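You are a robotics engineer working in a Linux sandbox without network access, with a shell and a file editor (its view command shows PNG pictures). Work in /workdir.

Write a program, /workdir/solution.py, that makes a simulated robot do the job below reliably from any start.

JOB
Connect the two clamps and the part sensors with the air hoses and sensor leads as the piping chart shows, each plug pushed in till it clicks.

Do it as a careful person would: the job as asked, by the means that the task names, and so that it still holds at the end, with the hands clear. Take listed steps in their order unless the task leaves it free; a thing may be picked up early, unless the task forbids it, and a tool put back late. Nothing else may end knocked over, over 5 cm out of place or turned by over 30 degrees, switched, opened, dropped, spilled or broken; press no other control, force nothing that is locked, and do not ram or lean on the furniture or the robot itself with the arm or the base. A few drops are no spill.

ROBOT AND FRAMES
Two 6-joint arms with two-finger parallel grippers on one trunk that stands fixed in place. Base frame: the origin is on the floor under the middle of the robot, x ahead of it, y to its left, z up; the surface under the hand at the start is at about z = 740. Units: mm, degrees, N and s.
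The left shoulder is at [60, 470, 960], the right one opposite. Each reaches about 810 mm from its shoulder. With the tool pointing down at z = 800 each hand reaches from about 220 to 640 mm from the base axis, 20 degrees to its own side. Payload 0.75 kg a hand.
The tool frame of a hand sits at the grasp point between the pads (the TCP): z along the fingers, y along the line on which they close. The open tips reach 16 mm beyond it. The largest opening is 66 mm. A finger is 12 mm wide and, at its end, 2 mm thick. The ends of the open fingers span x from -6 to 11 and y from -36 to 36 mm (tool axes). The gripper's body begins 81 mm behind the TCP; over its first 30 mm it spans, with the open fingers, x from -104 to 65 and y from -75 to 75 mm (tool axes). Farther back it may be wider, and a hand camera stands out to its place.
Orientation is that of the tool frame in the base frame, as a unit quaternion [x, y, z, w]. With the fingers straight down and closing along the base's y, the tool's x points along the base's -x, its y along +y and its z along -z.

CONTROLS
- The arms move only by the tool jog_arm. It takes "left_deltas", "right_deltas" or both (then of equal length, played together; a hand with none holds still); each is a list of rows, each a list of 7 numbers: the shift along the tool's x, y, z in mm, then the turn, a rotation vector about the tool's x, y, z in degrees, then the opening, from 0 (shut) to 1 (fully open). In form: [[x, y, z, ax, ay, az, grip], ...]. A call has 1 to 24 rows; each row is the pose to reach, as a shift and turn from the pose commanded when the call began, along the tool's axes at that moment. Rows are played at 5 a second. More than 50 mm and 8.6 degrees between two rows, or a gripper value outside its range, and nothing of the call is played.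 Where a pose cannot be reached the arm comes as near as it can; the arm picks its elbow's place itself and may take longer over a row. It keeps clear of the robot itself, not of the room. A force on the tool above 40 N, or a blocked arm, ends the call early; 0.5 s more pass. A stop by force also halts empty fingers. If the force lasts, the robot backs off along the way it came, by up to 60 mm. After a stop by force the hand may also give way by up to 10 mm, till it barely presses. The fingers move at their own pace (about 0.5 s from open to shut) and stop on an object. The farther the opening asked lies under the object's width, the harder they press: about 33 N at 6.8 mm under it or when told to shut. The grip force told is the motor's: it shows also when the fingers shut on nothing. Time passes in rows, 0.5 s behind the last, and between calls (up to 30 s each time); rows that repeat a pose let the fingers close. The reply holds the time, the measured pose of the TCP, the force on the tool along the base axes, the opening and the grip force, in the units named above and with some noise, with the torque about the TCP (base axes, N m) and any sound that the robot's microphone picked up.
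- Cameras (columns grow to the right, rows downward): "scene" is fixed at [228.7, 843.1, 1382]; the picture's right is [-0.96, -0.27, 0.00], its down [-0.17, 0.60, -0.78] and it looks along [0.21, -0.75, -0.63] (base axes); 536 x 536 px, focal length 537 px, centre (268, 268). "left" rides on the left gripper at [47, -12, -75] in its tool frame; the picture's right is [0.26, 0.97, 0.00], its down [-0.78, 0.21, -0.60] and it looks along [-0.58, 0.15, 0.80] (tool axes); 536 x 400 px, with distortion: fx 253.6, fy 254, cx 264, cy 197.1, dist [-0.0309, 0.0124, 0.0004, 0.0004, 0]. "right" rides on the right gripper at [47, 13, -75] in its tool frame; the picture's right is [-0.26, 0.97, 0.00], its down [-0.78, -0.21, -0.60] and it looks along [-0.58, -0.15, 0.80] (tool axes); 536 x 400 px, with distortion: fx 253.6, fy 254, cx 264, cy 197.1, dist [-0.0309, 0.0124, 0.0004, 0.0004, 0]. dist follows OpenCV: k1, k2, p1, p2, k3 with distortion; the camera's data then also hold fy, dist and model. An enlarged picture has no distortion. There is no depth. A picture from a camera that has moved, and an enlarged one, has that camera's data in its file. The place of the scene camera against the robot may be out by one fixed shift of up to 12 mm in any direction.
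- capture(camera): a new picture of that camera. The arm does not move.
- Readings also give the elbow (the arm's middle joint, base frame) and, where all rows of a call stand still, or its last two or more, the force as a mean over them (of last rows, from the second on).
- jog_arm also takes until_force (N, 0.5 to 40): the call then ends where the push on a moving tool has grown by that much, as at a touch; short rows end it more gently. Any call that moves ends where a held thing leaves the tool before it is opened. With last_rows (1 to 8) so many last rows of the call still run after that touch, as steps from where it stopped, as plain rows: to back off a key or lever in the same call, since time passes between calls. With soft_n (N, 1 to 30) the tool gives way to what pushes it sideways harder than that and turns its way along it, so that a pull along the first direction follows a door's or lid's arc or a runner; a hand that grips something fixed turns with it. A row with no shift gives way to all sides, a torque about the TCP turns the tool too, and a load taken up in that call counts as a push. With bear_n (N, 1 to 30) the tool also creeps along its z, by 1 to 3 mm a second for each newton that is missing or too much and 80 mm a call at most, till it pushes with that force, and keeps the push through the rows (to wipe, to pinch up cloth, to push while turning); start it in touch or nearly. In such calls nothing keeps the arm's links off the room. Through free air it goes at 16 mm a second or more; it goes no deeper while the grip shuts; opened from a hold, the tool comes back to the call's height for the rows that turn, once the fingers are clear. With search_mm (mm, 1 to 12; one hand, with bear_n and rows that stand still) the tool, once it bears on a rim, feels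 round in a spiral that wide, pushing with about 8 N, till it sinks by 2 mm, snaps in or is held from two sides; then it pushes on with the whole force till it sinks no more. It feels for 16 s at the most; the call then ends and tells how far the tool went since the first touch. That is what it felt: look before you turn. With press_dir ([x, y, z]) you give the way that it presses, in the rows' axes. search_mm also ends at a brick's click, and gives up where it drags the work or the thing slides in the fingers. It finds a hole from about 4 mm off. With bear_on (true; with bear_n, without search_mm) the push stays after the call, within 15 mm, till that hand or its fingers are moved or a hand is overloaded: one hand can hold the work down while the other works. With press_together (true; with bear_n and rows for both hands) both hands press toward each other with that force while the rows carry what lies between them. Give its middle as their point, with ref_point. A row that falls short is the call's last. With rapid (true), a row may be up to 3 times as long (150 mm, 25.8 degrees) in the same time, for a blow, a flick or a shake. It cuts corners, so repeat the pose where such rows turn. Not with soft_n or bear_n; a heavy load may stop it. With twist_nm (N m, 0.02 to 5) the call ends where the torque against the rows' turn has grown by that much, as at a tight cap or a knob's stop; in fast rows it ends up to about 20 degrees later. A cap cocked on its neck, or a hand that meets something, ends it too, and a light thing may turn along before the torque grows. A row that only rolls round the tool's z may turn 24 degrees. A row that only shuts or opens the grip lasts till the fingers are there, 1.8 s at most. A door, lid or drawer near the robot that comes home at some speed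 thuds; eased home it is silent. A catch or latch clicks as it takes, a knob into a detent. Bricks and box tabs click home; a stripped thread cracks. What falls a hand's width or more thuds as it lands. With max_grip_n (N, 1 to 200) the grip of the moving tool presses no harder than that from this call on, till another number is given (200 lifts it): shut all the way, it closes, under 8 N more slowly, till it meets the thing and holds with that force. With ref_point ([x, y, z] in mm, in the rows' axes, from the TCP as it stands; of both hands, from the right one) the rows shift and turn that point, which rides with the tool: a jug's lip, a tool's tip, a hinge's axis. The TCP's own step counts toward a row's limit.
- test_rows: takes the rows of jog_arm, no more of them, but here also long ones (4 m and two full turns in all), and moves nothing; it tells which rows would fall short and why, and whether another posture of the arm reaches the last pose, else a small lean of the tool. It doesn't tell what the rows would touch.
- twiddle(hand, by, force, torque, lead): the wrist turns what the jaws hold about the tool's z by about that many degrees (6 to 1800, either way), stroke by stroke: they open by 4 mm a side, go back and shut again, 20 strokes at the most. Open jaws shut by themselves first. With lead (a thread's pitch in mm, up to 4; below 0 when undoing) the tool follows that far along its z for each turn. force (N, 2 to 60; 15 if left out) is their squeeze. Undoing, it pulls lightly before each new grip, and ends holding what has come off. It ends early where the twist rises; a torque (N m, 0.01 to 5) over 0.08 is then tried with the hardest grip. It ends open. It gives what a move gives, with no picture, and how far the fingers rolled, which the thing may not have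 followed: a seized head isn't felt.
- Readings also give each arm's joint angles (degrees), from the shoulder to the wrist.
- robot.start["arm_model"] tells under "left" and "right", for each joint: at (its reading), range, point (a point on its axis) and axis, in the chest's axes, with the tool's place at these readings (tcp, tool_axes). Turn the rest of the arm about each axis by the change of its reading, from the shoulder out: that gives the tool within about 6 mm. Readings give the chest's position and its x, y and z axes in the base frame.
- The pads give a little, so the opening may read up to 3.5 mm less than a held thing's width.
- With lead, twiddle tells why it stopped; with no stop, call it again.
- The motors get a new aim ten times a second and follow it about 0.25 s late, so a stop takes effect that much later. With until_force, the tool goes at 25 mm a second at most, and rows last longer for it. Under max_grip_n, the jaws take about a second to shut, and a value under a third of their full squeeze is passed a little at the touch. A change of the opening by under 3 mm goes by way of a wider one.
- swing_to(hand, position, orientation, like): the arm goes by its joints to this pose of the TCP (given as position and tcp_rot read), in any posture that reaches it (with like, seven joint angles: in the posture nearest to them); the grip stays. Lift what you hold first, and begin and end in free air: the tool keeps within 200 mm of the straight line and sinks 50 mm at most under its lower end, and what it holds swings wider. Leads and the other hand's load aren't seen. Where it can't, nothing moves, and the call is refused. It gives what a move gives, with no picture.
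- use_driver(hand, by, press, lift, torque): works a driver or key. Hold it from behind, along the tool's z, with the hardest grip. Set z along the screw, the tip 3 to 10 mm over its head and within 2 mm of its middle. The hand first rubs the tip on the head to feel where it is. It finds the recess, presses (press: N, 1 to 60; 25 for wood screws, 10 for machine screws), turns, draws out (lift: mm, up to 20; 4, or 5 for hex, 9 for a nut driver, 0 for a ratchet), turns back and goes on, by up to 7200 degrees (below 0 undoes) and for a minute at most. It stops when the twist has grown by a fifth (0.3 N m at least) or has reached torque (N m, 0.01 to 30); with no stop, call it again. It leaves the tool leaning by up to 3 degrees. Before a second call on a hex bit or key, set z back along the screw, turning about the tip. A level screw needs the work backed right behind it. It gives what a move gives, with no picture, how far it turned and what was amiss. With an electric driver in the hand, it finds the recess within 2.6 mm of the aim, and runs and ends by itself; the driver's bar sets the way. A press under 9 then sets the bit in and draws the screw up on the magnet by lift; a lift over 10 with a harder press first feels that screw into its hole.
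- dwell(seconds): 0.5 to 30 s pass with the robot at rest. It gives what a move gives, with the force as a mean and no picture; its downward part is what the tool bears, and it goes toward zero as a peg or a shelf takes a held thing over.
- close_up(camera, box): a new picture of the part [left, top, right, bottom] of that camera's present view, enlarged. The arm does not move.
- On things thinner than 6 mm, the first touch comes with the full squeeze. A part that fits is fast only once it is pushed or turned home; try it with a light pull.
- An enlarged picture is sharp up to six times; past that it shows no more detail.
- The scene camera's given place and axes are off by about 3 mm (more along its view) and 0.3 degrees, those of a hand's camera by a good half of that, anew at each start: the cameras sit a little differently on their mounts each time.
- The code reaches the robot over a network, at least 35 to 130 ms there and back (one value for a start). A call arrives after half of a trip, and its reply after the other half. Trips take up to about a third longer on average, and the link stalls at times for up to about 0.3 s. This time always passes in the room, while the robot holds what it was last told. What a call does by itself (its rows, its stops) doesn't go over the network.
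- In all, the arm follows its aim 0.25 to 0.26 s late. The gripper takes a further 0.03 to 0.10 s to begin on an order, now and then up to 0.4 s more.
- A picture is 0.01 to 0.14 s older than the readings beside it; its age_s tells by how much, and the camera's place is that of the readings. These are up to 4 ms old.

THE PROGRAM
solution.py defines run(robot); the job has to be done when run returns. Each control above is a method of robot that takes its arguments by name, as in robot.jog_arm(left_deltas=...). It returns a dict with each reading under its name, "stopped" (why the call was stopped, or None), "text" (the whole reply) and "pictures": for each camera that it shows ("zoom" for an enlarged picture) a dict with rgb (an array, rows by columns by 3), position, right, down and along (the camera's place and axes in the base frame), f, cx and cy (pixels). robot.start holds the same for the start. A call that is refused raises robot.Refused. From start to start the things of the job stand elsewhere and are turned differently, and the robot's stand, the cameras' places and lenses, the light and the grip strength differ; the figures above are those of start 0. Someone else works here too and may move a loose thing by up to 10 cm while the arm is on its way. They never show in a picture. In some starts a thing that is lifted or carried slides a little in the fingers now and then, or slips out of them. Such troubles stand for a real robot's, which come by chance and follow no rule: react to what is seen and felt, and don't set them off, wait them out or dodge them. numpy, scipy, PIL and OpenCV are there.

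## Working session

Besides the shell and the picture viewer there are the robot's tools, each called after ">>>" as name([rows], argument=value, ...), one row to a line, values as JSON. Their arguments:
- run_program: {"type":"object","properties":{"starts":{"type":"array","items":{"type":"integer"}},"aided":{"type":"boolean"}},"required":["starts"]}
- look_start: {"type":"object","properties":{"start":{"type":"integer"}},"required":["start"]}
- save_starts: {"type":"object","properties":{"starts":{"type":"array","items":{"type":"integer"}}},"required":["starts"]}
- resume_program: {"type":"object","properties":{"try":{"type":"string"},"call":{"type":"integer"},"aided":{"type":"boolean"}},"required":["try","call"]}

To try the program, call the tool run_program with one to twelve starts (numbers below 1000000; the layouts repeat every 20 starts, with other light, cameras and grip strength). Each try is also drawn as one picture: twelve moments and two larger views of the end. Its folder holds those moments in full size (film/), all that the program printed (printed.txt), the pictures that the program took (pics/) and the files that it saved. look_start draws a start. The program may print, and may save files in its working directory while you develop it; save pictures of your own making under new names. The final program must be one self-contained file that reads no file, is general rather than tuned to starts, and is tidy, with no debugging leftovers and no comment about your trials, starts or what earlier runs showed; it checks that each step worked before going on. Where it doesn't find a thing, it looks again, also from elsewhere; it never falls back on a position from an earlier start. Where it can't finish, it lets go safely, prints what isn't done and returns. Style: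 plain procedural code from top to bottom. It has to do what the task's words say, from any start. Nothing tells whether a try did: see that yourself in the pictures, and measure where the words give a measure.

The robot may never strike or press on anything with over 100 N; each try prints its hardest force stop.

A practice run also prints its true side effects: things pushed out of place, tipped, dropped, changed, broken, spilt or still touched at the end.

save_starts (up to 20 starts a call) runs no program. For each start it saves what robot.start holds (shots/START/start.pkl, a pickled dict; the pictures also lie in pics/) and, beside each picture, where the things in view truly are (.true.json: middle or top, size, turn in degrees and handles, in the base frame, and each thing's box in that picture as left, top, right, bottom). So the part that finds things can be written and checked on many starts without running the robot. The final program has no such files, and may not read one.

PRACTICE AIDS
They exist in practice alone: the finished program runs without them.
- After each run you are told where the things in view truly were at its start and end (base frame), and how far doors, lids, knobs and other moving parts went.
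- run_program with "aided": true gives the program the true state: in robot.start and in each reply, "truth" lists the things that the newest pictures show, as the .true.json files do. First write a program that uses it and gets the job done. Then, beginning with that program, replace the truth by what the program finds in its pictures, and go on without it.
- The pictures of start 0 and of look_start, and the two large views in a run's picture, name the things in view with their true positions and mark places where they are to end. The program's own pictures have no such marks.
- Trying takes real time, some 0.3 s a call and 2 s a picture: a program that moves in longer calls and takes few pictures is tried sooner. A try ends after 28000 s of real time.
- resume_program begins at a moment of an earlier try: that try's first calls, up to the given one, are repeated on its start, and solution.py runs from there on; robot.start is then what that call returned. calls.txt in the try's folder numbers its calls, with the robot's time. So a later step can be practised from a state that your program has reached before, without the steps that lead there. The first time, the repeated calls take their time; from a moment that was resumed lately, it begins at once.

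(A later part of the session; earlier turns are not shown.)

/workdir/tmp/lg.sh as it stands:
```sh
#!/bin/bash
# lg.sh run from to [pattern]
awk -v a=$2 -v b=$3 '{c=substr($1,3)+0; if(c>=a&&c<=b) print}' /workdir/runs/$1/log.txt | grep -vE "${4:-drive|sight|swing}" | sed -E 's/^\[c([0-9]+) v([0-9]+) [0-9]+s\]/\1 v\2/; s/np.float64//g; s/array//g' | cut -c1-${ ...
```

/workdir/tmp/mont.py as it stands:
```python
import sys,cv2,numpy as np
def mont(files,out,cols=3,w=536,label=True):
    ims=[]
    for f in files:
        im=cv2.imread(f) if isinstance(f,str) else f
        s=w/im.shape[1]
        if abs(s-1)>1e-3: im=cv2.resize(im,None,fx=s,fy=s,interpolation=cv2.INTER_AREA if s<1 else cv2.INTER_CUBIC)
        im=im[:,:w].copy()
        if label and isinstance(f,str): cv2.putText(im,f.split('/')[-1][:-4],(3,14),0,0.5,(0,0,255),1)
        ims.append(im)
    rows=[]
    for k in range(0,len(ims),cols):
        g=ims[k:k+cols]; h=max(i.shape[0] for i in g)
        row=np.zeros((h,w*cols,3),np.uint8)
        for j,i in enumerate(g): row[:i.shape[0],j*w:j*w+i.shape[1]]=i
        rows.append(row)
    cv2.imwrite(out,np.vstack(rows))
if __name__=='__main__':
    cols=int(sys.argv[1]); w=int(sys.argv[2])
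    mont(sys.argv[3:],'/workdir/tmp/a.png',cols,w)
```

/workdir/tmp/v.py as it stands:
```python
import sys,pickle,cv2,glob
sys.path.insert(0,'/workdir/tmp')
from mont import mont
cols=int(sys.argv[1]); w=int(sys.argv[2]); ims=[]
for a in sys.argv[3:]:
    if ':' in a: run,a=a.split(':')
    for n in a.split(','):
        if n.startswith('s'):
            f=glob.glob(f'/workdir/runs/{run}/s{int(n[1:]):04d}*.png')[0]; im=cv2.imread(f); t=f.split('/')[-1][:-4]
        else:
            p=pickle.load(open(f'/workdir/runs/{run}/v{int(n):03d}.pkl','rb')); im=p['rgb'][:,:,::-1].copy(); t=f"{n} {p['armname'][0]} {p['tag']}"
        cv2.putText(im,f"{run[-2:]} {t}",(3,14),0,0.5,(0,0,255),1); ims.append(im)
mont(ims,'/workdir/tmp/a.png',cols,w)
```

View /workdir/tmp/a.png

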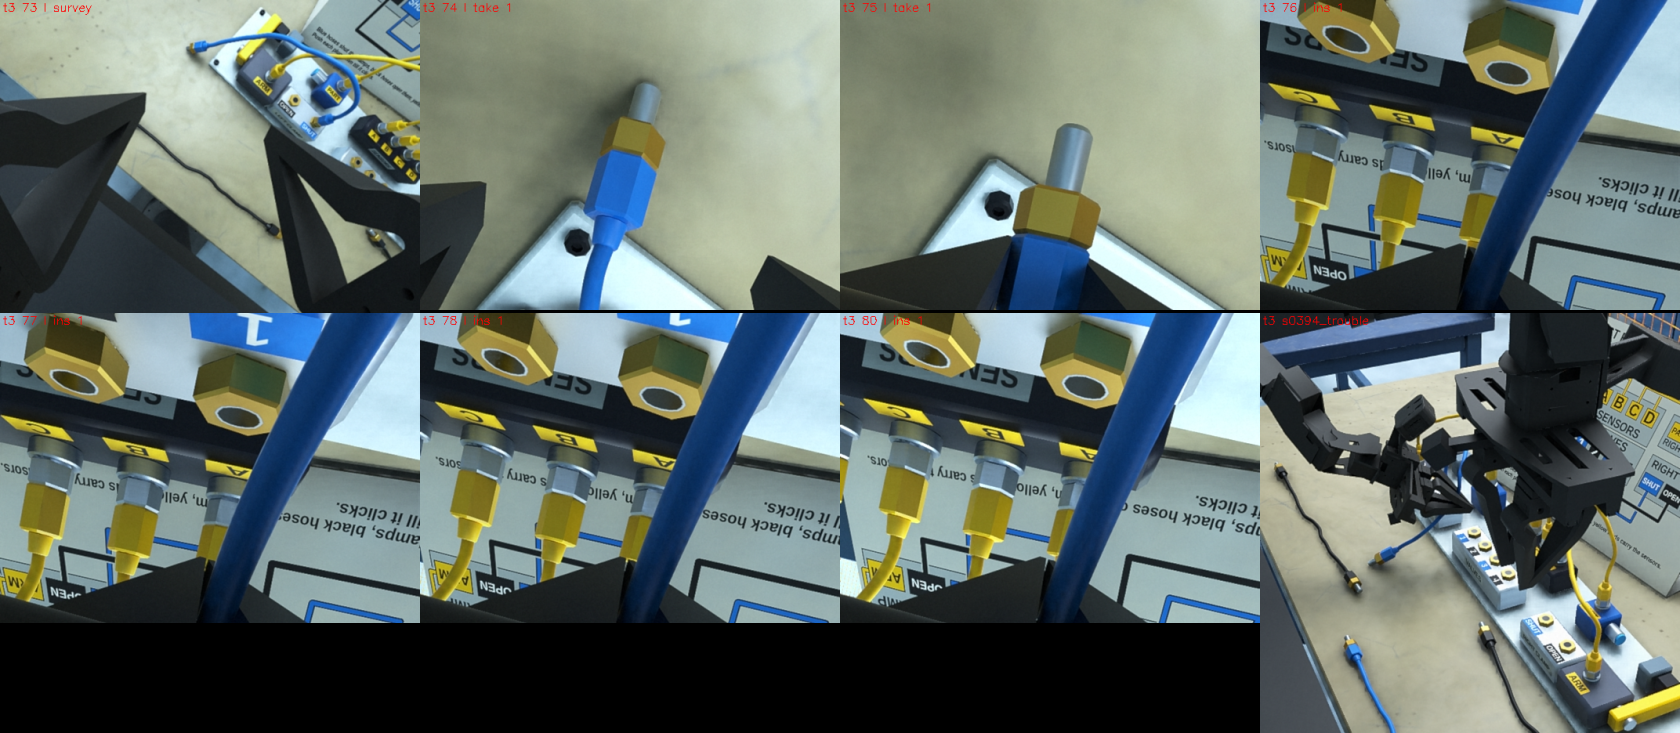

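```bash
cd /workdir && tmp/lg.sh 024_start3 452 480 'sight|swing' 200; echo ......; tmp/lg.sh 024_start3 590 640 'sight|offer' 230
```

```text
452 v97    bear 13.0 [-0.7, -0.0, -4.0] tip [2.0, -0.3, -9.1] tilt [0.9, 0.3] F [-3.4, -3.8, 10.2]
453 v97   reply jog_arm None | heard snap []
453 v97    bear 13.0 [-2.3, 0.2, -10.0] tip [-0.7, -0.2, -14.5] tilt [0.1, -0.2] F [-3.0, -2.9, 12.2]
454 v97 SEATED right SHUT t 723.5
456 v97   drive right [396.0, -251.0, 851.0] len 72 err [1.5, 1.2, -0.2] dq [-0.03, 0.33, -0.44, 0.07, -0.18, 0.35] q [55.0, 24.0, 138.0, 63.0, -59.0, -16.0] F [3.0, 2.5, -5.3]
459 v97   drive right [286.0, -454.0, 1000.0] len 276 err [-0.8, 0.4, -0.5] dq [0.11, 0.08, 0.04, 0.0, 0.18, -0.26] q [4.0, -24.0, 125.0, 0.0, 79.0, -56.0] F [-3.1, 0.7, -3.0]
461 v98   drive right [346.0, -374.0, 1000.0] len 100 err [-1.1, -1.4, 0.6] dq [-0.12, -0.41, 0.36, -0.07, -0.1, -0.16] q [26.0, 1.0, 103.0, -11.0, 93.0, -33.0] F [-4.2, -2.6, -1.9]
462 v99 LINES blue [98, 99] 1.3s
462 v99      0  0.51 S [-138, -374, 10] [-0.69, -0.73, -0.04] w 23.4 mate 3
462 v99      1  0.28 - [-67, -282, 125] [0.44, -0.87, -0.2] w 8.0 to [48, -58, 3]
462 v99      2  0.25 - [-45, -263, 91] [0.79, 0.59, 0.19] w 13.2 to [69, -151, 5]
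462 v99      3 right SHUT 1.0 - [-40, -157, 52] [-0.0, -0.0, -1.0] w 23.4 mate 0
462 v99 TAKE 3 [-138, -374, 10] [-0.69, -0.73, -0.04] cost 5.8 right 68.0 [0.34, -0.37, 0.86] t 734.5
464 v99   drive right [431.0, -458.0, 795.0] len 237 err [0.9, -1.0, -1.5] dq [-0.13, 0.23, -0.17, -0.03, -0.19, 0.39] q [-0.0, 43.0, 85.0, 4.0, 87.0, -54.0] F [2.1, -0.3, 1.9]
465 v100   near None 1.5s
465 v100 TROUBLE Trouble('the blue plug does not show where it was seen')
468 v100   drive right [457.0, -462.0, 830.0] len 45 err [-1.0, 0.8, -1.4] dq [0.07, 0.08, 0.24, 0.09, -0.15, -0.06] q [-1.0, 43.0, 76.0, 4.0, 96.0, -54.0] F [-7.3, 0.5, -0.2]
469 v100   drive right [321.0, -434.0, 1000.0] len 220 err [1.0, 0.2, 0.9] dq [-0.15, -0.01, -0.24, 0.17, -0.03, -0.26] q [18.0, -7.0, 112.0, -13.0, 90.0, -41.0] F [6.2, 1.8, 2.3]
471 v101   drive right [261.0, -354.0, 1000.0] len 100 err [-0.7, -0.6, 1.6] dq [-0.02, -0.29, -0.04, -0.06, 0.26, -0.06] q [23.0, -11.0, 116.0, 8.0, 94.0, 22.0] F [2.4, -0.7, 2.6]
472 v102 LINES blue [101, 102] 1.1s
472 v102      0  0.46 S [-136, -372, 13] [-0.34, -0.66, -0.66] w 25.8 mate 2
472 v102      1  0.27 - [-70, -192, 89] [-0.48, -0.68, -0.56] w 11.8 to [-136, -358, 24]
472 v102      2 right SHUT 1.0 - [-40, -157, 52] [-0.0, -0.0, -1.0] w 25.8 mate 0
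472 v102 TAKE 3 [-136, -372, 13] [-0.34, -0.66, -0.66] cost 1.7 right 56.0 [-0.3, -0.59, 0.75] t 749.5
474 v102   drive right [392.0, -460.0, 820.0] len 248 err [0.3, 1.0, 0.5] dq [0.19, -0.17, 0.15, 0.02, -0.3, 0.18] q [-2.0, 12.0, 126.0, 11.0, 39.0, -73.0] F [2.4, -0.3, 2.5]
475 v103   near (([0. , 3.5, 1. ]), 9) 0.2s
475 v103   room 23.0
476 v103   drive right [390.0, -458.0, 796.0] len 25 err [0.2, -0.7, -0.2] dq [-0.14, 0.08, -0.08, 0.03, 0.05, -0.07] q [-7.0, 15.0, 131.0, 30.0, 32.0, -97.0] F [1.5, 1.0, 3.0]
477 v103   drive right [392.0, -454.0, 778.0] len 18 err [-0.4, 0.8, 0.3] dq [0.21, -0.04, -0.12, -0.65, 0.27, 0.93] q [-6.0, 18.0, 130.0, 33.0, 29.0, -98.0] F [-4.9, 0.7, 2.6]
479 v103   drive right [393.0, -454.0, 819.0] len 40 err [-0.8, 0.7, 0.7] dq [-0.04, -0.16, 0.12, 0.33, 0.19, -0.38] q [-6.0, 11.0, 130.0, 27.0, 36.0, -92.0] F [-1.7, 0.3, -4.6]
480 v104   held 0.8 [29.4  0.3 27.8] [56.3 -0.1] w 16.2
......
590 v127   drive right [257.0, -303.0, 1000.0] len 79 err [1.3, -0.9, -0.9] dq [-0.24, -0.19, 0.35, -0.14, -0.63, 0.13] q [40.0, -18.0, 120.0, -0.0, 77.0, 11.0] F [3.0, 3.9, 1.4]
591 v128 LINES black [127, 128] 1.1s
591 v128      0 4 1.0 - [-40, -54, 52] [-0.0, -0.0, -1.0] w 11.5 to [-237, -101, 268]
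592 v128   drive right [373.0, -250.0, 1000.0] len 127 err [-1.5, -0.5, 0.5] dq [0.16, 0.04, -0.15, -0.19, 0.64, 0.14] q [35.0, 5.0, 95.0, -0.0, 80.0, -115.0] F [-6.1, -3.1, -2.1]
593 v129 LINES black [127, 128, 129] 1.9s
593 v129      0  0.25 - [-52, -16, 80] [-0.28, -0.93, -0.22] w 10.7 to [108, 208, 34]
593 v129      1 4 1.0 - [-40, -54, 52] [-0.0, -0.0, -1.0] w 12.5 to [8, 71, 0]
594 v129   drive right [516.0, -2.0, 1000.0] len 288 err [-1.1, 1.5, 1.8] dq [0.13, -0.25, 0.25, 0.04, -0.42, -0.03] q [49.0, 39.0, 50.0, -14.0, 55.0, -156.0] F [-8.3, -10.2, -2.5]
595 v130 LINES black [127, 128, 129, 130] 3.1s
595 v130      0  0.27 - [-16, 285, 47] [-0.99, 0.0, -0.12] w 7.7 to [-40, 188, 95]
595 v130      1  0.25 - [51, 296, 53] [0.82, 0.53, -0.22] w 7.8 to [-1, 107, 305]
595 v130      2 4 1.0 - [-40, -54, 52] [-0.0, -0.0, -1.0] w 12.0 to [-107, 137, 30]
596 v130   drive right [443.0, -418.0, 1000.0] len 424 err [-2.0, -1.5, -1.1] dq [-0.12, -0.17, 0.44, -0.12, 0.04, -0.05] q [8.0, 6.0, 94.0, -0.0, 80.0, -112.0] F [6.9, 0.1, 2.0]
598 v131   drive right [323.0, -338.0, 1000.0] len 143 err [0.6, 1.9, 0.5] dq [0.21, 0.34, -0.46, 0.02, 0.27, 0.24] q [37.0, -3.0, 108.0, -16.0, 88.0, -50.0] F [3.7, 3.6, 0.4]
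599 v132 LINES black [127, 128, 129, 130, 131, 132] 6.2s
599 v132      0  0.34 - [3, -347, 141] [0.2, -0.89, 0.41] w 4.9 to [-22, -267, 81]
599 v132      1  0.27 - [-16, 285, 47] [-0.99, 0.0, -0.12] w 7.7 to [1, 125, 278]
599 v132      2  0.26 - [-51, -303, 148] [-0.2, -0.75, 0.63] w 3.5 to [7, -291, 89]
599 v132      3  0.26 - [-46, -339, 118] [0.65, -0.51, -0.57] w -3.4 to [104, -338, 0]
599 v132      4  0.25 - [51, 296, 53] [0.82, 0.53, -0.22] w 7.8 to [-2, 107, 305]
599 v132      5 4 1.0 - [-40, -54, 52] [-0.0, -0.0, -1.0] w 11.5 to [-73, 180, 82]
600 v132   drive right [300.0, -500.0, 1110.0] len 198 err [-0.9, -0.1, 1.2] dq [0.1, -0.35, 0.06, -0.19, -0.06, 0.06] q [-7.0, -22.0, 102.0, -0.0, 99.0, -7.0] F [1.1, 1.2, -3.6]
601 v132   drive left [396.0, 200.0, 1000.0] len 339 err [-2.1, -2.8, 0.3] dq [-0.24, -0.08, 0.05, -0.49, -0.11, 0.46] q [-39.0, 14.0, 82.0, -0.0, 83.0, 22.0] F [-4.7, 4.2, -2.3]
602 v133 LINES black [127, 128, 129, 130, 131, 132, 133] 9.7s
602 v133      0  0.37 - [-110, 210, 90] [-0.05, 0.91, -0.41] w 13.8 mate 7
602 v133      1  0.28 - [6, -346, 144] [0.33, -0.91, 0.27] w 0.7 to [-25, -264, 77]
602 v133      2  0.28 - [-16, 285, 47] [-0.98, 0.06, -0.2] w 7.1 to [-55, 90, 150]
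602 v133      3  0.26 - [-53, -303, 150] [-0.23, -0.73, 0.65] w 2.0 to [-77, -293, 126]
602 v133      4  0.26 - [-46, -339, 119] [0.65, -0.52, -0.56] w -3.5 to [-71, -300, 101]
602 v133      5  0.26 - [-63, 234, 94] [-0.43, 0.5, -0.76] w 6.5 to [-37, 18, 64]
602 v133      6  0.25 - [50, 295, 54] [0.8, 0.55, -0.24] w 4.2 to [-86, 56, 137]
602 v133      7 4 1.0 - [-40, -54, 52] [-0.0, -0.0, -1.0] w 13.8 mate 0
603 v133   drive left [257.0, 120.0, 1000.0] len 157 err [-1.1, -0.0, 0.1] dq [-0.11, -0.03, 0.07, -0.04, 0.07, -0.51] q [-56.0, 21.0, 75.0, -9.0, 102.0, -27.0] F [-3.4, 6.0, -1.8]
604 v134 LINES black [127, 128, 129, 130, 131, 132, 133, 134] 11.0s
604 v134      0  0.28 - [6, -346, 144] [0.33, -0.91, 0.27] w 0.7 to [-25, -264, 77]
604 v134      1  0.27 - [-15, 289, 39] [-0.97, 0.02, -0.24] w 4.0 to [-86, 207, 78]
604 v134      2  0.26 - [-53, -303, 150] [-0.23, -0.73, 0.65] w 2.0 to [-77, -293, 126]
604 v134      3  0.26 - [-46, -339, 117] [0.65, -0.52, -0.55] w -2.1 to [-79, -182, 41]
604 v134      4  0.25 - [50, 295, 54] [0.8, 0.55, -0.24] w 2.2 to [-92, 83, 114]
604 v134      5 4 1.0 - [-40, -54, 52] [-0.0, -0.0, -1.0] w 10.5 to [-100, 145, 39]
605 v134   drive left [300.0, 500.0, 1110.0] len 398 err [-0.4, 1.8, 1.6] dq [-0.11, -0.32, -0.06, 0.66, -0.15, 0.28] q [7.0, -22.0, 102.0, 1.0, 99.0, 7.0] F [-3.5, -1.9, -3.7]
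606 v134   drive right [636.0, -301.0, 1000.0] len 407 err [2.1, -1.0, -0.8] dq [-0.14, 0.17, -0.03, 0.21, -0.45, -0.24] q [7.0, 34.0, 59.0, 33.0, 65.0, 119.0] F [-8.5, 0.3, -1.3]
608 v135   drive right [636.0, -221.0, 1000.0] len 81 err [-0.1, 0.6, 0.9] dq [-0.01, -0.03, -0.03, 0.26, -0.0, -0.22] q [15.0, 38.0, 52.0, 29.0, 64.0, 128.0] F [-11.9, -3.5, -1.9]
609 v136 LINES black [127, 128, 129, 130, 131, 132, 133, 134, 135, 136] 15.1s
609 v136      0  0.28 - [6, -346, 144] [0.33, -0.91, 0.27] w -1.6 to [-71, -300, 54]
609 v136      1  0.27 - [-54, -303, 150] [-0.32, -0.7, 0.64] w -1.0 to [-65, -305, 39]
609 v136      2  0.26 - [-46, -339, 119] [0.65, -0.52, -0.56] w -5.8 to [-11, -279, 6]
609 v136      3  0.25 - [50, 293, 56] [0.82, 0.53, -0.22] w 2.7 to [51, 270, 64]
609 v136      4 4 1.0 - [-40, -54, 52] [-0.0, -0.0, -1.0] w 10.1 to [-102, 145, 41]
610 v136   drive right [300.0, -500.0, 1110.0] len 450 err [-2.3, -1.0, -1.1] dq [-0.21, -0.17, 0.35, -0.11, 0.22, -0.12] q [-7.0, -22.0, 102.0, -0.0, 100.0, -7.0] F [4.2, 0.4, 4.6]
611 v136   drive left [402.0, 101.0, 1000.0] len 429 err [-1.6, -1.3, 0.5] dq [-0.0, -0.21, 0.27, -0.57, -0.25, 0.26] q [-47.0, 30.0, 58.0, -1.0, 92.0, 13.0] F [-5.4, 7.4, -2.7]
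612 v137 LINES black [127, 128, 129, 130, 131, 132, 133, 134, 135, 136, 137] 18.5s
612 v137      0  0.32 - [-31, 255, 107] [-0.63, -0.76, -0.15] w -0.2 to [-63, 231, 48]
612 v137      1  0.26 - [-46, -339, 119] [0.65, -0.52, -0.56] w -5.5 to [-13, -131, 9]
612 v137      2  0.26 - [-1, -40, 108] [0.49, -0.72, -0.49] w 5.7 to [-99, 176, 4]
612 v137      3  0.25 S [-98, 172, 20] [0.05, 0.75, -0.65] w 22.3 mate 4
612 v137      4 4 1.0 - [-40, -54, 52] [-0.0, -0.0, -1.0] w 22.3 mate 3
612 v137 TAKE right OPEN [-98, 172, 20] [0.05, 0.75, -0.65] cost 5.0 right 50.0 [-0.46, 0.6, 0.66] t 1018.5
614 v137   drive left [300.0, 500.0, 1110.0] len 426 err [-1.3, 2.2, 2.5] dq [0.14, -0.3, -0.24, 0.52, 0.24, -0.66] q [7.0, -22.0, 102.0, 1.0, 100.0, 7.0] F [0.4, -0.4, -3.0]
615 v137   drive right [398.0, 60.0, 823.0] len 638 err [-3.3, -0.3, -5.2] dq [0.28, 0.27, 0.41, -0.1, -0.08, 0.5] q [64.0, 61.0, 40.0, -21.0, 70.0, 144.0] F [-2.7, -5.7, 2.1]
616 v138   near (([ 2.2, -1.3, -6.1]), 6) 0.2s
616 v138   room 11.0
617 v138 TROUBLE Trouble('the right arm did not get to its place')
619 v138   swing right [63.0, 65.0, 13.0, -22.0, 87.0, 139.0] dq [-0.1, 2.2, -0.1, 0.0, 0.1, -0.0]
621 v138   drive right [396.0, 74.0, 935.0] len 45 err [-2.4, -1.1, -6.8] dq [0.2, 0.24, 0.71, -0.18, 0.15, 0.16] q [65.0, 59.0, 24.0, -22.0, 83.0, 138.0] F [-1.0, -1.7, -2.6]
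622 v138   drive right [239.0, -239.0, 1000.0] len 355 err [3.5, 4.2, 6.2] dq [-0.13, -0.04, -1.16, 0.15, -0.05, -0.41] q [52.0, -11.0, 113.0, 0.0, 77.0, 52.0] F [3.0, 4.2, 2.7]
624 v139   drive right [359.0, -319.0, 1000.0] len 144 err [-0.2, -0.7, 0.6] dq [-0.05, 0.01, -0.15, -0.13, 0.28, 0.16] q [7.0, 4.0, 105.0, 34.0, 89.0, 61.0] F [-6.1, 0.4, -1.5]
625 v140 LINES black [139, 140] 1.2s
625 v140      0  0.54 - [-28, -39, 5] [-0.47, -0.84, -0.27] w 7.5 to [2, 18, 7]
625 v140      1 4 1.0 - [-40, -54, 52] [-0.0, -0.0, -1.0] w 7.4 to [-59, 73, 0]
626 v140   drive right [443.0, -39.0, 1000.0] len 293 err [-0.4, 1.8, 2.4] dq [0.11, -0.1, -0.19, 0.17, -0.18, -0.36] q [44.0, 37.0, 48.0, 15.0, 81.0, 132.0] F [-8.7, -8.8, -3.3]
627 v141 LINES black [139, 140, 141] 2.0s
627 v141      0  0.46 - [-95, 174, 10] [0.15, 0.9, -0.41] w 11.8 mate 2
627 v141      1  0.29 - [-27, -35, 3] [-0.27, -0.53, -0.8] w 6.1 to [87, 66, 70]
627 v141      2 4 1.0 - [-40, -54, 52] [-0.0, -0.0, -1.0] w 11.8 mate 0
628 v141   drive right [300.0, -500.0, 1110.0] len 496 err [-1.5, 0.4, 0.3] dq [0.04, -0.25, 0.14, 0.01, 0.15, 0.27] q [-7.0, -22.0, 102.0, 0.0, 100.0, -7.0] F [-1.4, 1.7, -4.5]
629 v141   drive left [378.0, 126.0, 1000.0] len 402 err [-2.2, -0.9, -2.5] dq [-0.04, 0.07, 0.37, -0.55, -0.14, 0.43] q [-47.0, 22.0, 71.0, -1.0, 87.0, 43.0] F [-4.6, 6.0, -0.5]
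630 v142 LINES black [139, 140, 141, 142] 3.7s
630 v142      0  0.63 - [-31, 207, 6] [-0.79, 0.49, -0.37] w 7.9 to [-87, 285, 84]
630 v142      1  0.37 - [6, 255, 34] [-0.35, -0.83, -0.44] w 4.7 to [-129, 275, 292]
630 v142      2  0.36 S [-96, 172, 13] [0.05, 0.85, -0.53] w 19.9 mate 4
630 v142      3  0.28 - [-65, 74, 110] [-0.09, 0.27, -0.96] w 6.9 to [11, 182, 15]
630 v142      4 4 1.0 - [-40, -54, 52] [-0.0, -0.0, -1.0] w 19.9 mate 2
630 v142 TAKE right OPEN [-96, 172, 13] [0.05, 0.85, -0.53] cost 3.8 right 50.0 [-0.28, 0.52, 0.81] t 1073.8
632 v142   drive left [300.0, 500.0, 1110.0] len 399 err [0.0, 1.9, 1.9] dq [-0.1, -0.18, -0.21, 0.67, -0.05, -0.29] q [7.0, -22.0, 102.0, 1.0, 99.0, 7.0] F [-0.5, -0.1, -3.5]
633 v142   drive right [407.0, 52.0, 815.0] len 637 err [-1.9, -0.5, -3.0] dq [0.1, -0.25, 1.07, 0.04, -0.83, 0.26] q [59.0, 57.0, 47.0, -9.0, 62.0, 145.0] F [0.9, 1.5, 2.0]
634 v143   near (([ 0.5, -2.3,  0.7]), 16) 0.2s
635 v143   drive right [392.0, 61.0, 814.0] len 16 err [0.7, 1.0, 1.9] dq [-0.02, 0.37, -1.14, 0.22, 0.78, -0.18] q [67.0, 60.0, 45.0, -33.0, 66.0, 141.0] F [-1.4, -4.3, 1.5]
636 v144   near (([-0. , -0.4, -0.1]), 3) 0.2s
636 v144   room 14.0
637 v144   drive right [406.0, 62.0, 791.0] len 28 err [1.8, 3.3, 5.9] dq [-0.0, -0.23, -0.51, -0.16, -0.29, 0.13] q [66.0, 66.0, 36.0, -34.0, 69.0, 139.0] F [-6.7, -13.4, 1.7]
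638 v144   drive right [416.0, 62.0, 776.0] len 23 err [0.9, 0.9, 2.5] dq [-0.06, -0.18, -0.11, 0.05, -0.1, 0.0] q [66.0, 70.0, 33.0, -34.0, 69.0, 138.0] F [-4.6, -10.4, 2.5]
640 v144   drive right [417.0, 63.0, 820.0] len 40 err [0.6, 0.5, 0.2] dq [0.01, 0.1, -0.16, -0.18, -0.08, 0.13] q [66.0, 66.0, 32.0, -33.0, 72.0, 135.0] F [2.4, 6.4, -4.1]
```

```bash
cd /workdir && tmp/lg.sh 024_start3 556 590 'sight|swing|inch|bear|held|socket' 200; ls runs/024_start3/s05*.png runs/024_start3/s06*; python3 tmp/v.py 3 600 024_start3:s562,s613,100,127,137,138 2>&1 | tail -1
```

```text
556 v119   drive right [306.0, -309.0, 1000.0] len 221 err [0.9, -0.5, 0.8] dq [-0.13, -0.0, -0.14, -0.11, 0.08, 0.36] q [49.0, 6.0, 102.0, -24.0, 101.0, -39.0] F [-4.8, -4.3, -1.5]
558 v120   drive right [306.0, -469.0, 1000.0] len 160 err [1.0, 1.4, 0.4] dq [0.39, 0.07, -0.12, -0.17, -0.08, 0.32] q [16.0, -18.0, 122.0, -20.0, 81.0, -70.0] F [4.0, 2.5, 1.9]
560 v121   drive right [366.0, -389.0, 1000.0] len 98 err [0.3, -0.6, -0.5] dq [-0.29, -0.02, -0.04, 0.3, -0.17, -0.17] q [37.0, -6.0, 117.0, -38.0, 78.0, -71.0] F [-4.3, -3.4, -0.9]
561 v122 LINES yellow [120, 121, 122] 0.8s
561 v122 LINES blue [120, 121, 122] 0.6s
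561 v122 LINES black [120, 121, 122] 1.2s
561 v122      0  0.92 S [-121, -473, 9] [0.1, -0.99, 0.03] w 13.8 to [-108, -136, 16]
561 v122    offer 5.1 black [-121, -473, 9] right OPEN 1.6 None
561 v122    offer 3.2 black [-121, -473, 9] 4 2.1 None
561 v122 TAKE 4 [-121, -473, 9] [0.1, -0.99, 0.03] cost 2.1 right 62.0 [-0.0, 0.03, 1.0] t 886.9
563 v122   drive right [399.0, -522.0, 795.0] len 246 err [-1.2, -0.1, 0.8] dq [0.06, -0.27, 0.31, -0.18, 0.01, 0.02] q [8.0, 21.0, 125.0, -44.0, 45.0, -53.0] F [-0.7, 1.4, 2.0]
564 v123   near (([ 0.5, -0.1,  1.1]), 4) 0.2s
564 v123   room 11.0
565 v123   drive right [403.0, -535.0, 774.0] len 27 err [-1.5, -0.9, -0.8] dq [-0.11, -0.01, 0.3, -0.27, -0.19, -0.12] q [5.0, 26.0, 123.0, -45.0, 42.0, -51.0] F [-5.7, 1.0, 2.2]
566 v123   drive right [403.0, -544.0, 758.0] len 17 err [0.3, 0.7, 0.4] dq [0.12, -0.05, -0.03, 0.09, 0.06, -0.04] q [4.0, 28.0, 123.0, -47.0, 40.0, -49.0] F [-7.2, 2.4, 5.2]
568 v123   drive right [405.0, -543.0, 798.0] len 40 err [-0.5, -1.4, -1.3] dq [-0.02, 0.36, -0.08, -0.44, 0.22, 0.13] q [4.0, 22.0, 123.0, -43.0, 45.0, -56.0] F [4.4, 0.4, -4.1]
572 v124   drive right [472.0, -150.0, 844.0] len 403 err [0.1, 0.3, 1.2] dq [0.06, -0.23, -0.3, 1.33, 0.4, -0.86] q [50.0, 31.0, 115.0, 63.0, -39.0, -35.0] F [-3.9, -4.4, 2.4]
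572 v124 INSERT 4 t 906.5
574 v125   drive right [472.0, -150.0, 838.0] len 7 err [0.3, 0.8, 1.9] dq [0.08, -0.1, -0.06, -0.08, -0.24, 0.23] q [50.0, 32.0, 115.0, 61.0, -41.0, -32.0] F [-1.6, -1.0, 3.5]
582 v126   reply jog_arm None | heard snap []
583 v126 SEATED 4 t 916.5
585 v126   drive right [395.0, -157.0, 852.0] len 86 err [-0.9, 0.1, 0.2] dq [0.19, 0.01, 0.13, -0.04, -0.31, 0.03] q [60.0, 25.0, 127.0, 67.0, -48.0, -29.0] F [3.5, 4.0, -4.6]
588 v126   drive right [257.0, -223.0, 1000.0] len 212 err [1.9, -0.5, 1.2] dq [-0.2, 0.2, -0.45, -0.22, 0.42, -0.27] q [51.0, -7.0, 109.0, -0.0, 78.0, 51.0] F [-2.2, -4.6, -2.3]
590 v127   drive right [257.0, -303.0, 1000.0] len 79 err [1.3, -0.9, -0.9] dq [-0.24, -0.19, 0.35, -0.14, -0.63, 0.13] q [40.0, -18.0, 120.0, -0.0, 77.0, 11.0] F [3.0, 3.9, 1.4]
runs/024_start3/s0505_take.png
runs/024_start3/s0530_take.png
runs/024_start3/s0562_take.png
runs/024_start3/s0613_take.png
runs/024_start3/s0618_trouble.png
runs/024_start3/s0631_take.png
runs/024_start3/s0657_end.png
```

View /workdir/tmp/a.png

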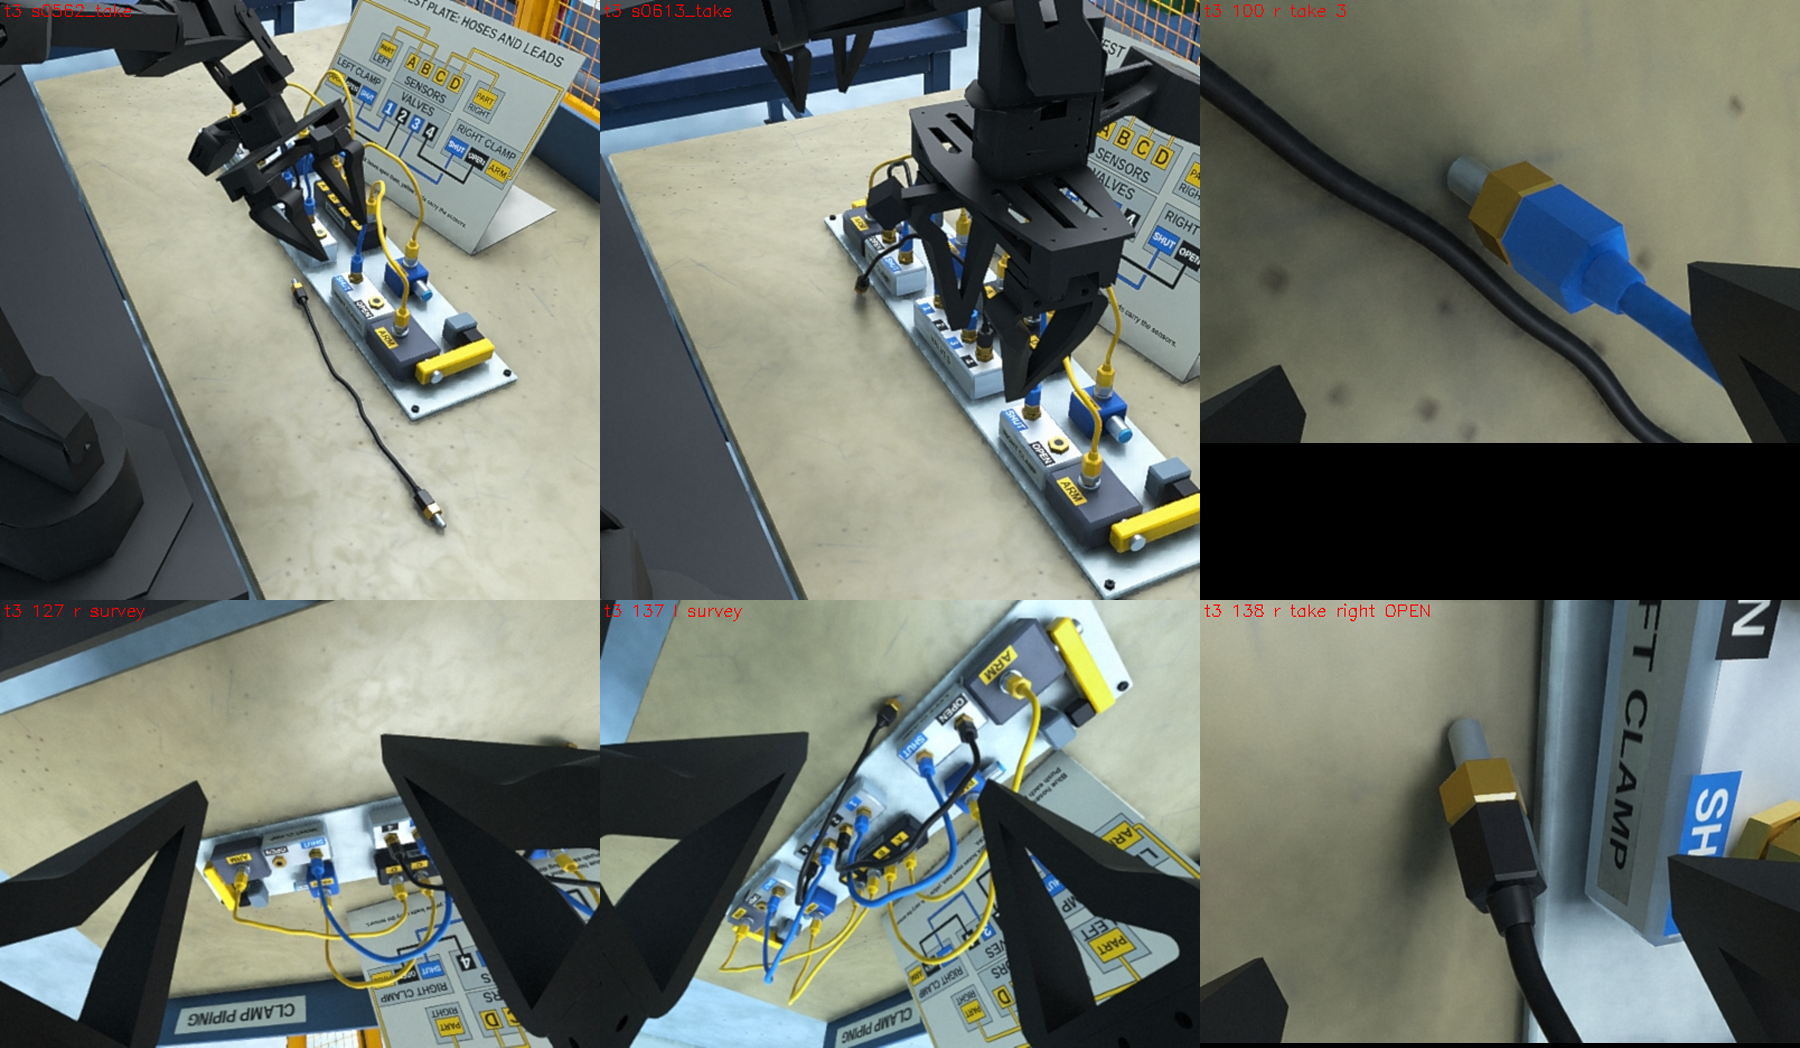

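```bash
cd /workdir && X='sight|swing|LINES|offer|inch|bear'; tmp/lg.sh 024_start8 33 48 "$X| w [0-9.]+ (to|mate)" 150; echo ...; tmp/lg.sh 024_start8 136 150 "$X| w [0-9.]+ (to|mate)" 150; echo ...; tmp/lg.sh 024_start8 322 340 "$X|drive" 150; echo ...; tmp/lg.sh 024_start2 393 407 "$X| w [0-9.]+ (to|mate)" 150;  python3 tmp/v.py 4 420 024_start8:14,15,38,39,82,s329 024_start2:91,92
```

```text
34 v13   drive left [355.0, 165.0, 794.0] len 274 err [-1.0, 1.0, -0.3] dq [0.23, 0.0, 0.28, -0.71, 0.32, 0.77] q [-33.0, 25.0, 121.0, -66.0, 30.0, -6
35 v14   near (([-1.3, -1.1, -0.4]), 2) 0.2s
35 v14   room 23.0
36 v14   drive left [355.0, 149.0, 771.0] len 28 err [-1.2, 1.1, -1.2] dq [-0.03, 0.04, 0.12, 0.44, -0.06, -0.73] q [-35.0, 30.0, 118.0, -69.0, 29.0, 
37 v14   drive left [355.0, 139.0, 756.0] len 18 err [-0.3, -0.4, 0.4] dq [-0.09, -0.08, 0.04, -0.01, -0.08, 0.39] q [-37.0, 33.0, 116.0, -73.0, 28.0,
39 v14   drive left [355.0, 138.0, 796.0] len 40 err [-1.5, 0.9, -0.6] dq [-0.12, -0.13, 0.29, 0.25, -0.21, 0.09] q [-37.0, 27.0, 117.0, -63.0, 30.0, 
40 v15   held 0.24 [24.9 -0.1 25.2] [56.  -0.4] w 0.0
40 v15 TROUBLE Trouble('the plug does not show in the fingers')
43 v15   drive left [353.0, 163.0, 833.0] len 45 err [-0.9, -1.6, 0.1] dq [-0.06, 0.13, -0.02, -0.75, 0.21, 1.09] q [-34.0, 19.0, 119.0, -56.0, 35.0, 
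44 v15   drive left [337.0, 283.0, 1000.0] len 207 err [0.0, 0.1, 0.4] dq [-0.31, -0.04, -0.33, 0.79, 0.08, -0.96] q [-13.0, -10.0, 121.0, -40.0, 66.0
46 v16   drive left [337.0, 123.0, 1000.0] len 160 err [-0.8, 0.5, -0.5] dq [-0.05, -0.17, 0.33, 0.04, -0.19, -0.19] q [-45.0, 8.0, 94.0, -15.0, 64.0,
48 v17   drive left [397.0, 443.0, 1000.0] len 325 err [-1.1, 0.1, 1.2] dq [0.09, 0.0, -0.29, 0.24, 0.72, -0.28] q [16.0, -10.0, 121.0, -41.0, 66.0, -
...
137 v37   drive right [444.0, -332.0, 808.0] len 210 err [0.3, -1.6, -2.0] dq [-0.14, 0.38, -0.17, -0.19, 0.12, -0.25] q [23.0, 33.0, 94.0, -7.0, 67.0
138 v38   near (([-0.7,  0.1,  0.5]), 4) 0.2s
138 v38   room 23.0
139 v38   drive right [437.0, -338.0, 784.0] len 24 err [0.5, 3.0, 1.9] dq [0.23, -0.07, -0.39, 0.37, 0.39, 0.12] q [22.0, 32.0, 100.0, -6.0, 58.0, -2
140 v38   drive right [435.0, -341.0, 766.0] len 21 err [-1.4, -0.4, -1.3] dq [0.14, 0.04, 0.3, -0.32, -0.21, 0.0] q [22.0, 34.0, 102.0, -7.0, 54.0, -
142 v38   drive right [433.0, -342.0, 805.0] len 40 err [-1.2, -0.2, 1.5] dq [-0.12, -0.48, 0.46, 0.35, -0.22, 0.15] q [22.0, 28.0, 101.0, -6.0, 59.0,
143 v39   held 0.26 [24.3  0.1 23.7] [55.8  0.4] w 0.0
143 v39 TROUBLE Trouble('the plug does not show in the fingers')
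146 v39   drive right [438.0, -335.0, 851.0] len 45 err [0.1, 0.3, -0.7] dq [0.15, 0.06, 0.07, -0.26, -0.19, 0.08] q [22.0, 25.0, 98.0, -6.0, 67.0, -2
147 v39   drive right [428.0, -343.0, 1000.0] len 150 err [-1.1, -0.6, -1.6] dq [-0.05, 0.05, 0.24, 0.04, 0.07, -0.03] q [19.0, 7.0, 94.0, 0.0, 80.0, 
149 v40   drive right [368.0, -263.0, 1000.0] len 100 err [1.0, -1.2, -0.5] dq [-0.34, -0.09, 0.13, 0.12, -0.35, -0.38] q [53.0, -1.0, 111.0, -40.0, 7
150 v41 TAKE C [-78, -402, 11] [-0.61, -0.66, -0.44] cost 2.1 right 56.0 [-0.29, -0.32, 0.9] t 280.5
...
325 v81      0  0.88 S [-277, 0, 9] [-0.04, 1.0, -0.02] w 8.7 to [-246, -23, 87]
325 v81      1  0.47 S [-227, 17, 10] [-0.86, -0.44, -0.26] w 23.5 mate 2
325 v81      2 left SHUT 1.0 - [-40, 157, 52] [-0.0, -0.0, -1.0] w 23.5 mate 1
325 v81 TAKE 1 [-227, 17, 10] [-0.86, -0.44, -0.26] cost 1.4 left 56.0 [-0.23, -0.12, 0.96] t 574.9
328 v82   near None 1.5s
328 v82 TROUBLE Trouble('the blue plug does not show where it was seen')
335 v84      0  0.93 S [-276, 0, 9] [0.01, 1.0, -0.02] w 11.0 to [-249, -86, 152]
335 v84      1  0.59 S [-244, -4, 10] [-0.82, -0.56, -0.1] w 24.9 mate 2
335 v84      2 left SHUT 1.0 - [-40, 157, 52] [-0.0, -0.0, -1.0] w 24.9 mate 1
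335 v84 TAKE 1 [-244, -4, 10] [-0.82, -0.56, -0.1] cost 1.5 left 56.0 [-0.08, -0.06, 0.99] t 589.1
338 v85   near (([-10.3,  -7.6,   1.2]), 4) 0.7s
338 v85   room 11.0
...
394 v90   drive right [304.0, 4.0, 797.0] len 416 err [0.7, -0.5, -1.9] dq [-0.18, 0.29, -0.08, 0.43, 0.08, -0.94] q [56.0, 37.0, 94.0, 37.0, 32.0, 12
395 v91   near (([ 0.1,  0.4, -1.5]), 2) 0.2s
395 v91   room 23.0
396 v91   drive right [304.0, 18.0, 773.0] len 27 err [0.8, -0.7, -0.1] dq [0.03, -0.02, -0.08, -0.88, 0.01, 0.35] q [57.0, 42.0, 89.0, 36.0, 32.0, 12
397 v91   drive right [302.0, 26.0, 757.0] len 18 err [0.9, 0.2, 2.5] dq [0.02, -0.36, 0.18, -0.25, -0.25, 0.27] q [57.0, 44.0, 87.0, 37.0, 31.0, 123.
399 v91   drive right [303.0, 27.0, 799.0] len 40 err [-2.3, -3.4, -2.3] dq [0.02, -0.04, 0.33, -0.54, 0.59, 1.46] q [58.0, 40.0, 87.0, 32.0, 36.0, 12
400 v92   held 0.26 [28.9 -0.  26.8] [61.8 -0.1] w 0.0
400 v92 TROUBLE Trouble('the plug does not show in the fingers')
403 v92   drive right [305.0, 4.0, 838.0] len 45 err [-0.6, 0.8, 0.4] dq [0.1, 0.02, -0.12, -0.07, 0.08, 0.19] q [56.0, 33.0, 91.0, 31.0, 39.0, 130.0]
404 v92   drive right [381.0, -196.0, 1000.0] len 269 err [-2.0, -0.2, 2.4] dq [0.07, -0.59, 0.35, 0.11, -0.04, 0.11] q [25.0, 2.0, 107.0, 40.0, 59.0,
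406 v93   drive right [321.0, -116.0, 1000.0] len 99 err [1.3, 1.4, -2.0] dq [-0.03, 0.25, 0.16, 0.36, -0.62, -0.13] q [37.0, 12.0, 95.0, 40.0, 72.0, 
```

View /workdir/tmp/a.png

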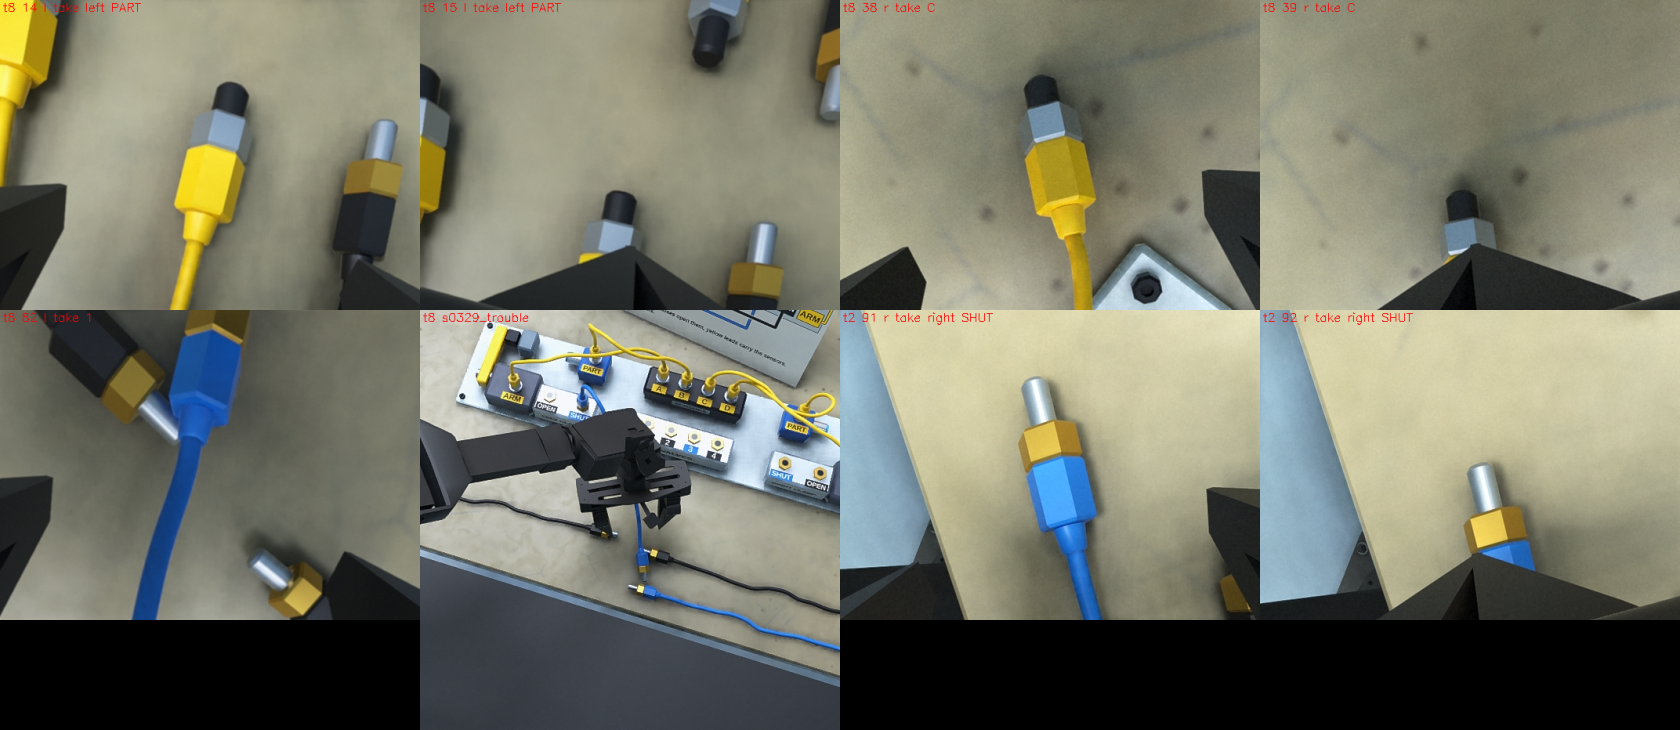

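```bash
cd /workdir && cat runs/0*/log.txt | grep -o "heard [^[]*" | sort | uniq -c; grep -B3 -A1 "heard thud" runs/024_*/log.txt | grep -v "sight" | cut -c1-170 | head -40
```

```text
     46 heard None 
      3 heard pop 
    324 heard snap 
      7 heard thud 
      2 heard thud, thud 
runs/024_start3/log.txt-[c393 v83 934s]   drive left [465.0, -41.0, 848.0] len 39 err [-2.3, 3.2, -6.4] dq [-0.06, 0.11, 0.66, -0.54, -0.06, 0.41] q [-63.0, 50.0, 75.0, -
runs/024_start3/log.txt-[c393 v83 934s] TROUBLE Trouble('the plug does not click in')
runs/024_start3/log.txt-[c396 v83 941s]   drive left [393.0, -27.0, 878.0] len 79 err [0.8, 4.3, -5.7] dq [0.25, 0.19, 0.37, -0.78, 0.04, 0.3] q [-69.0, 40.0, 88.0, -95.0
runs/024_start3/log.txt:[c397 v83 945s]   reply jog_arm None | heard thud []
runs/024_start3/log.txt-[c398 v83 947s]   swing left [-45.0, 1.0, 119.0, -61.0, 6.0, 76.0] dq [-0.2, 1.5, 0.1, 2.8, -0.3, -3.0]
```

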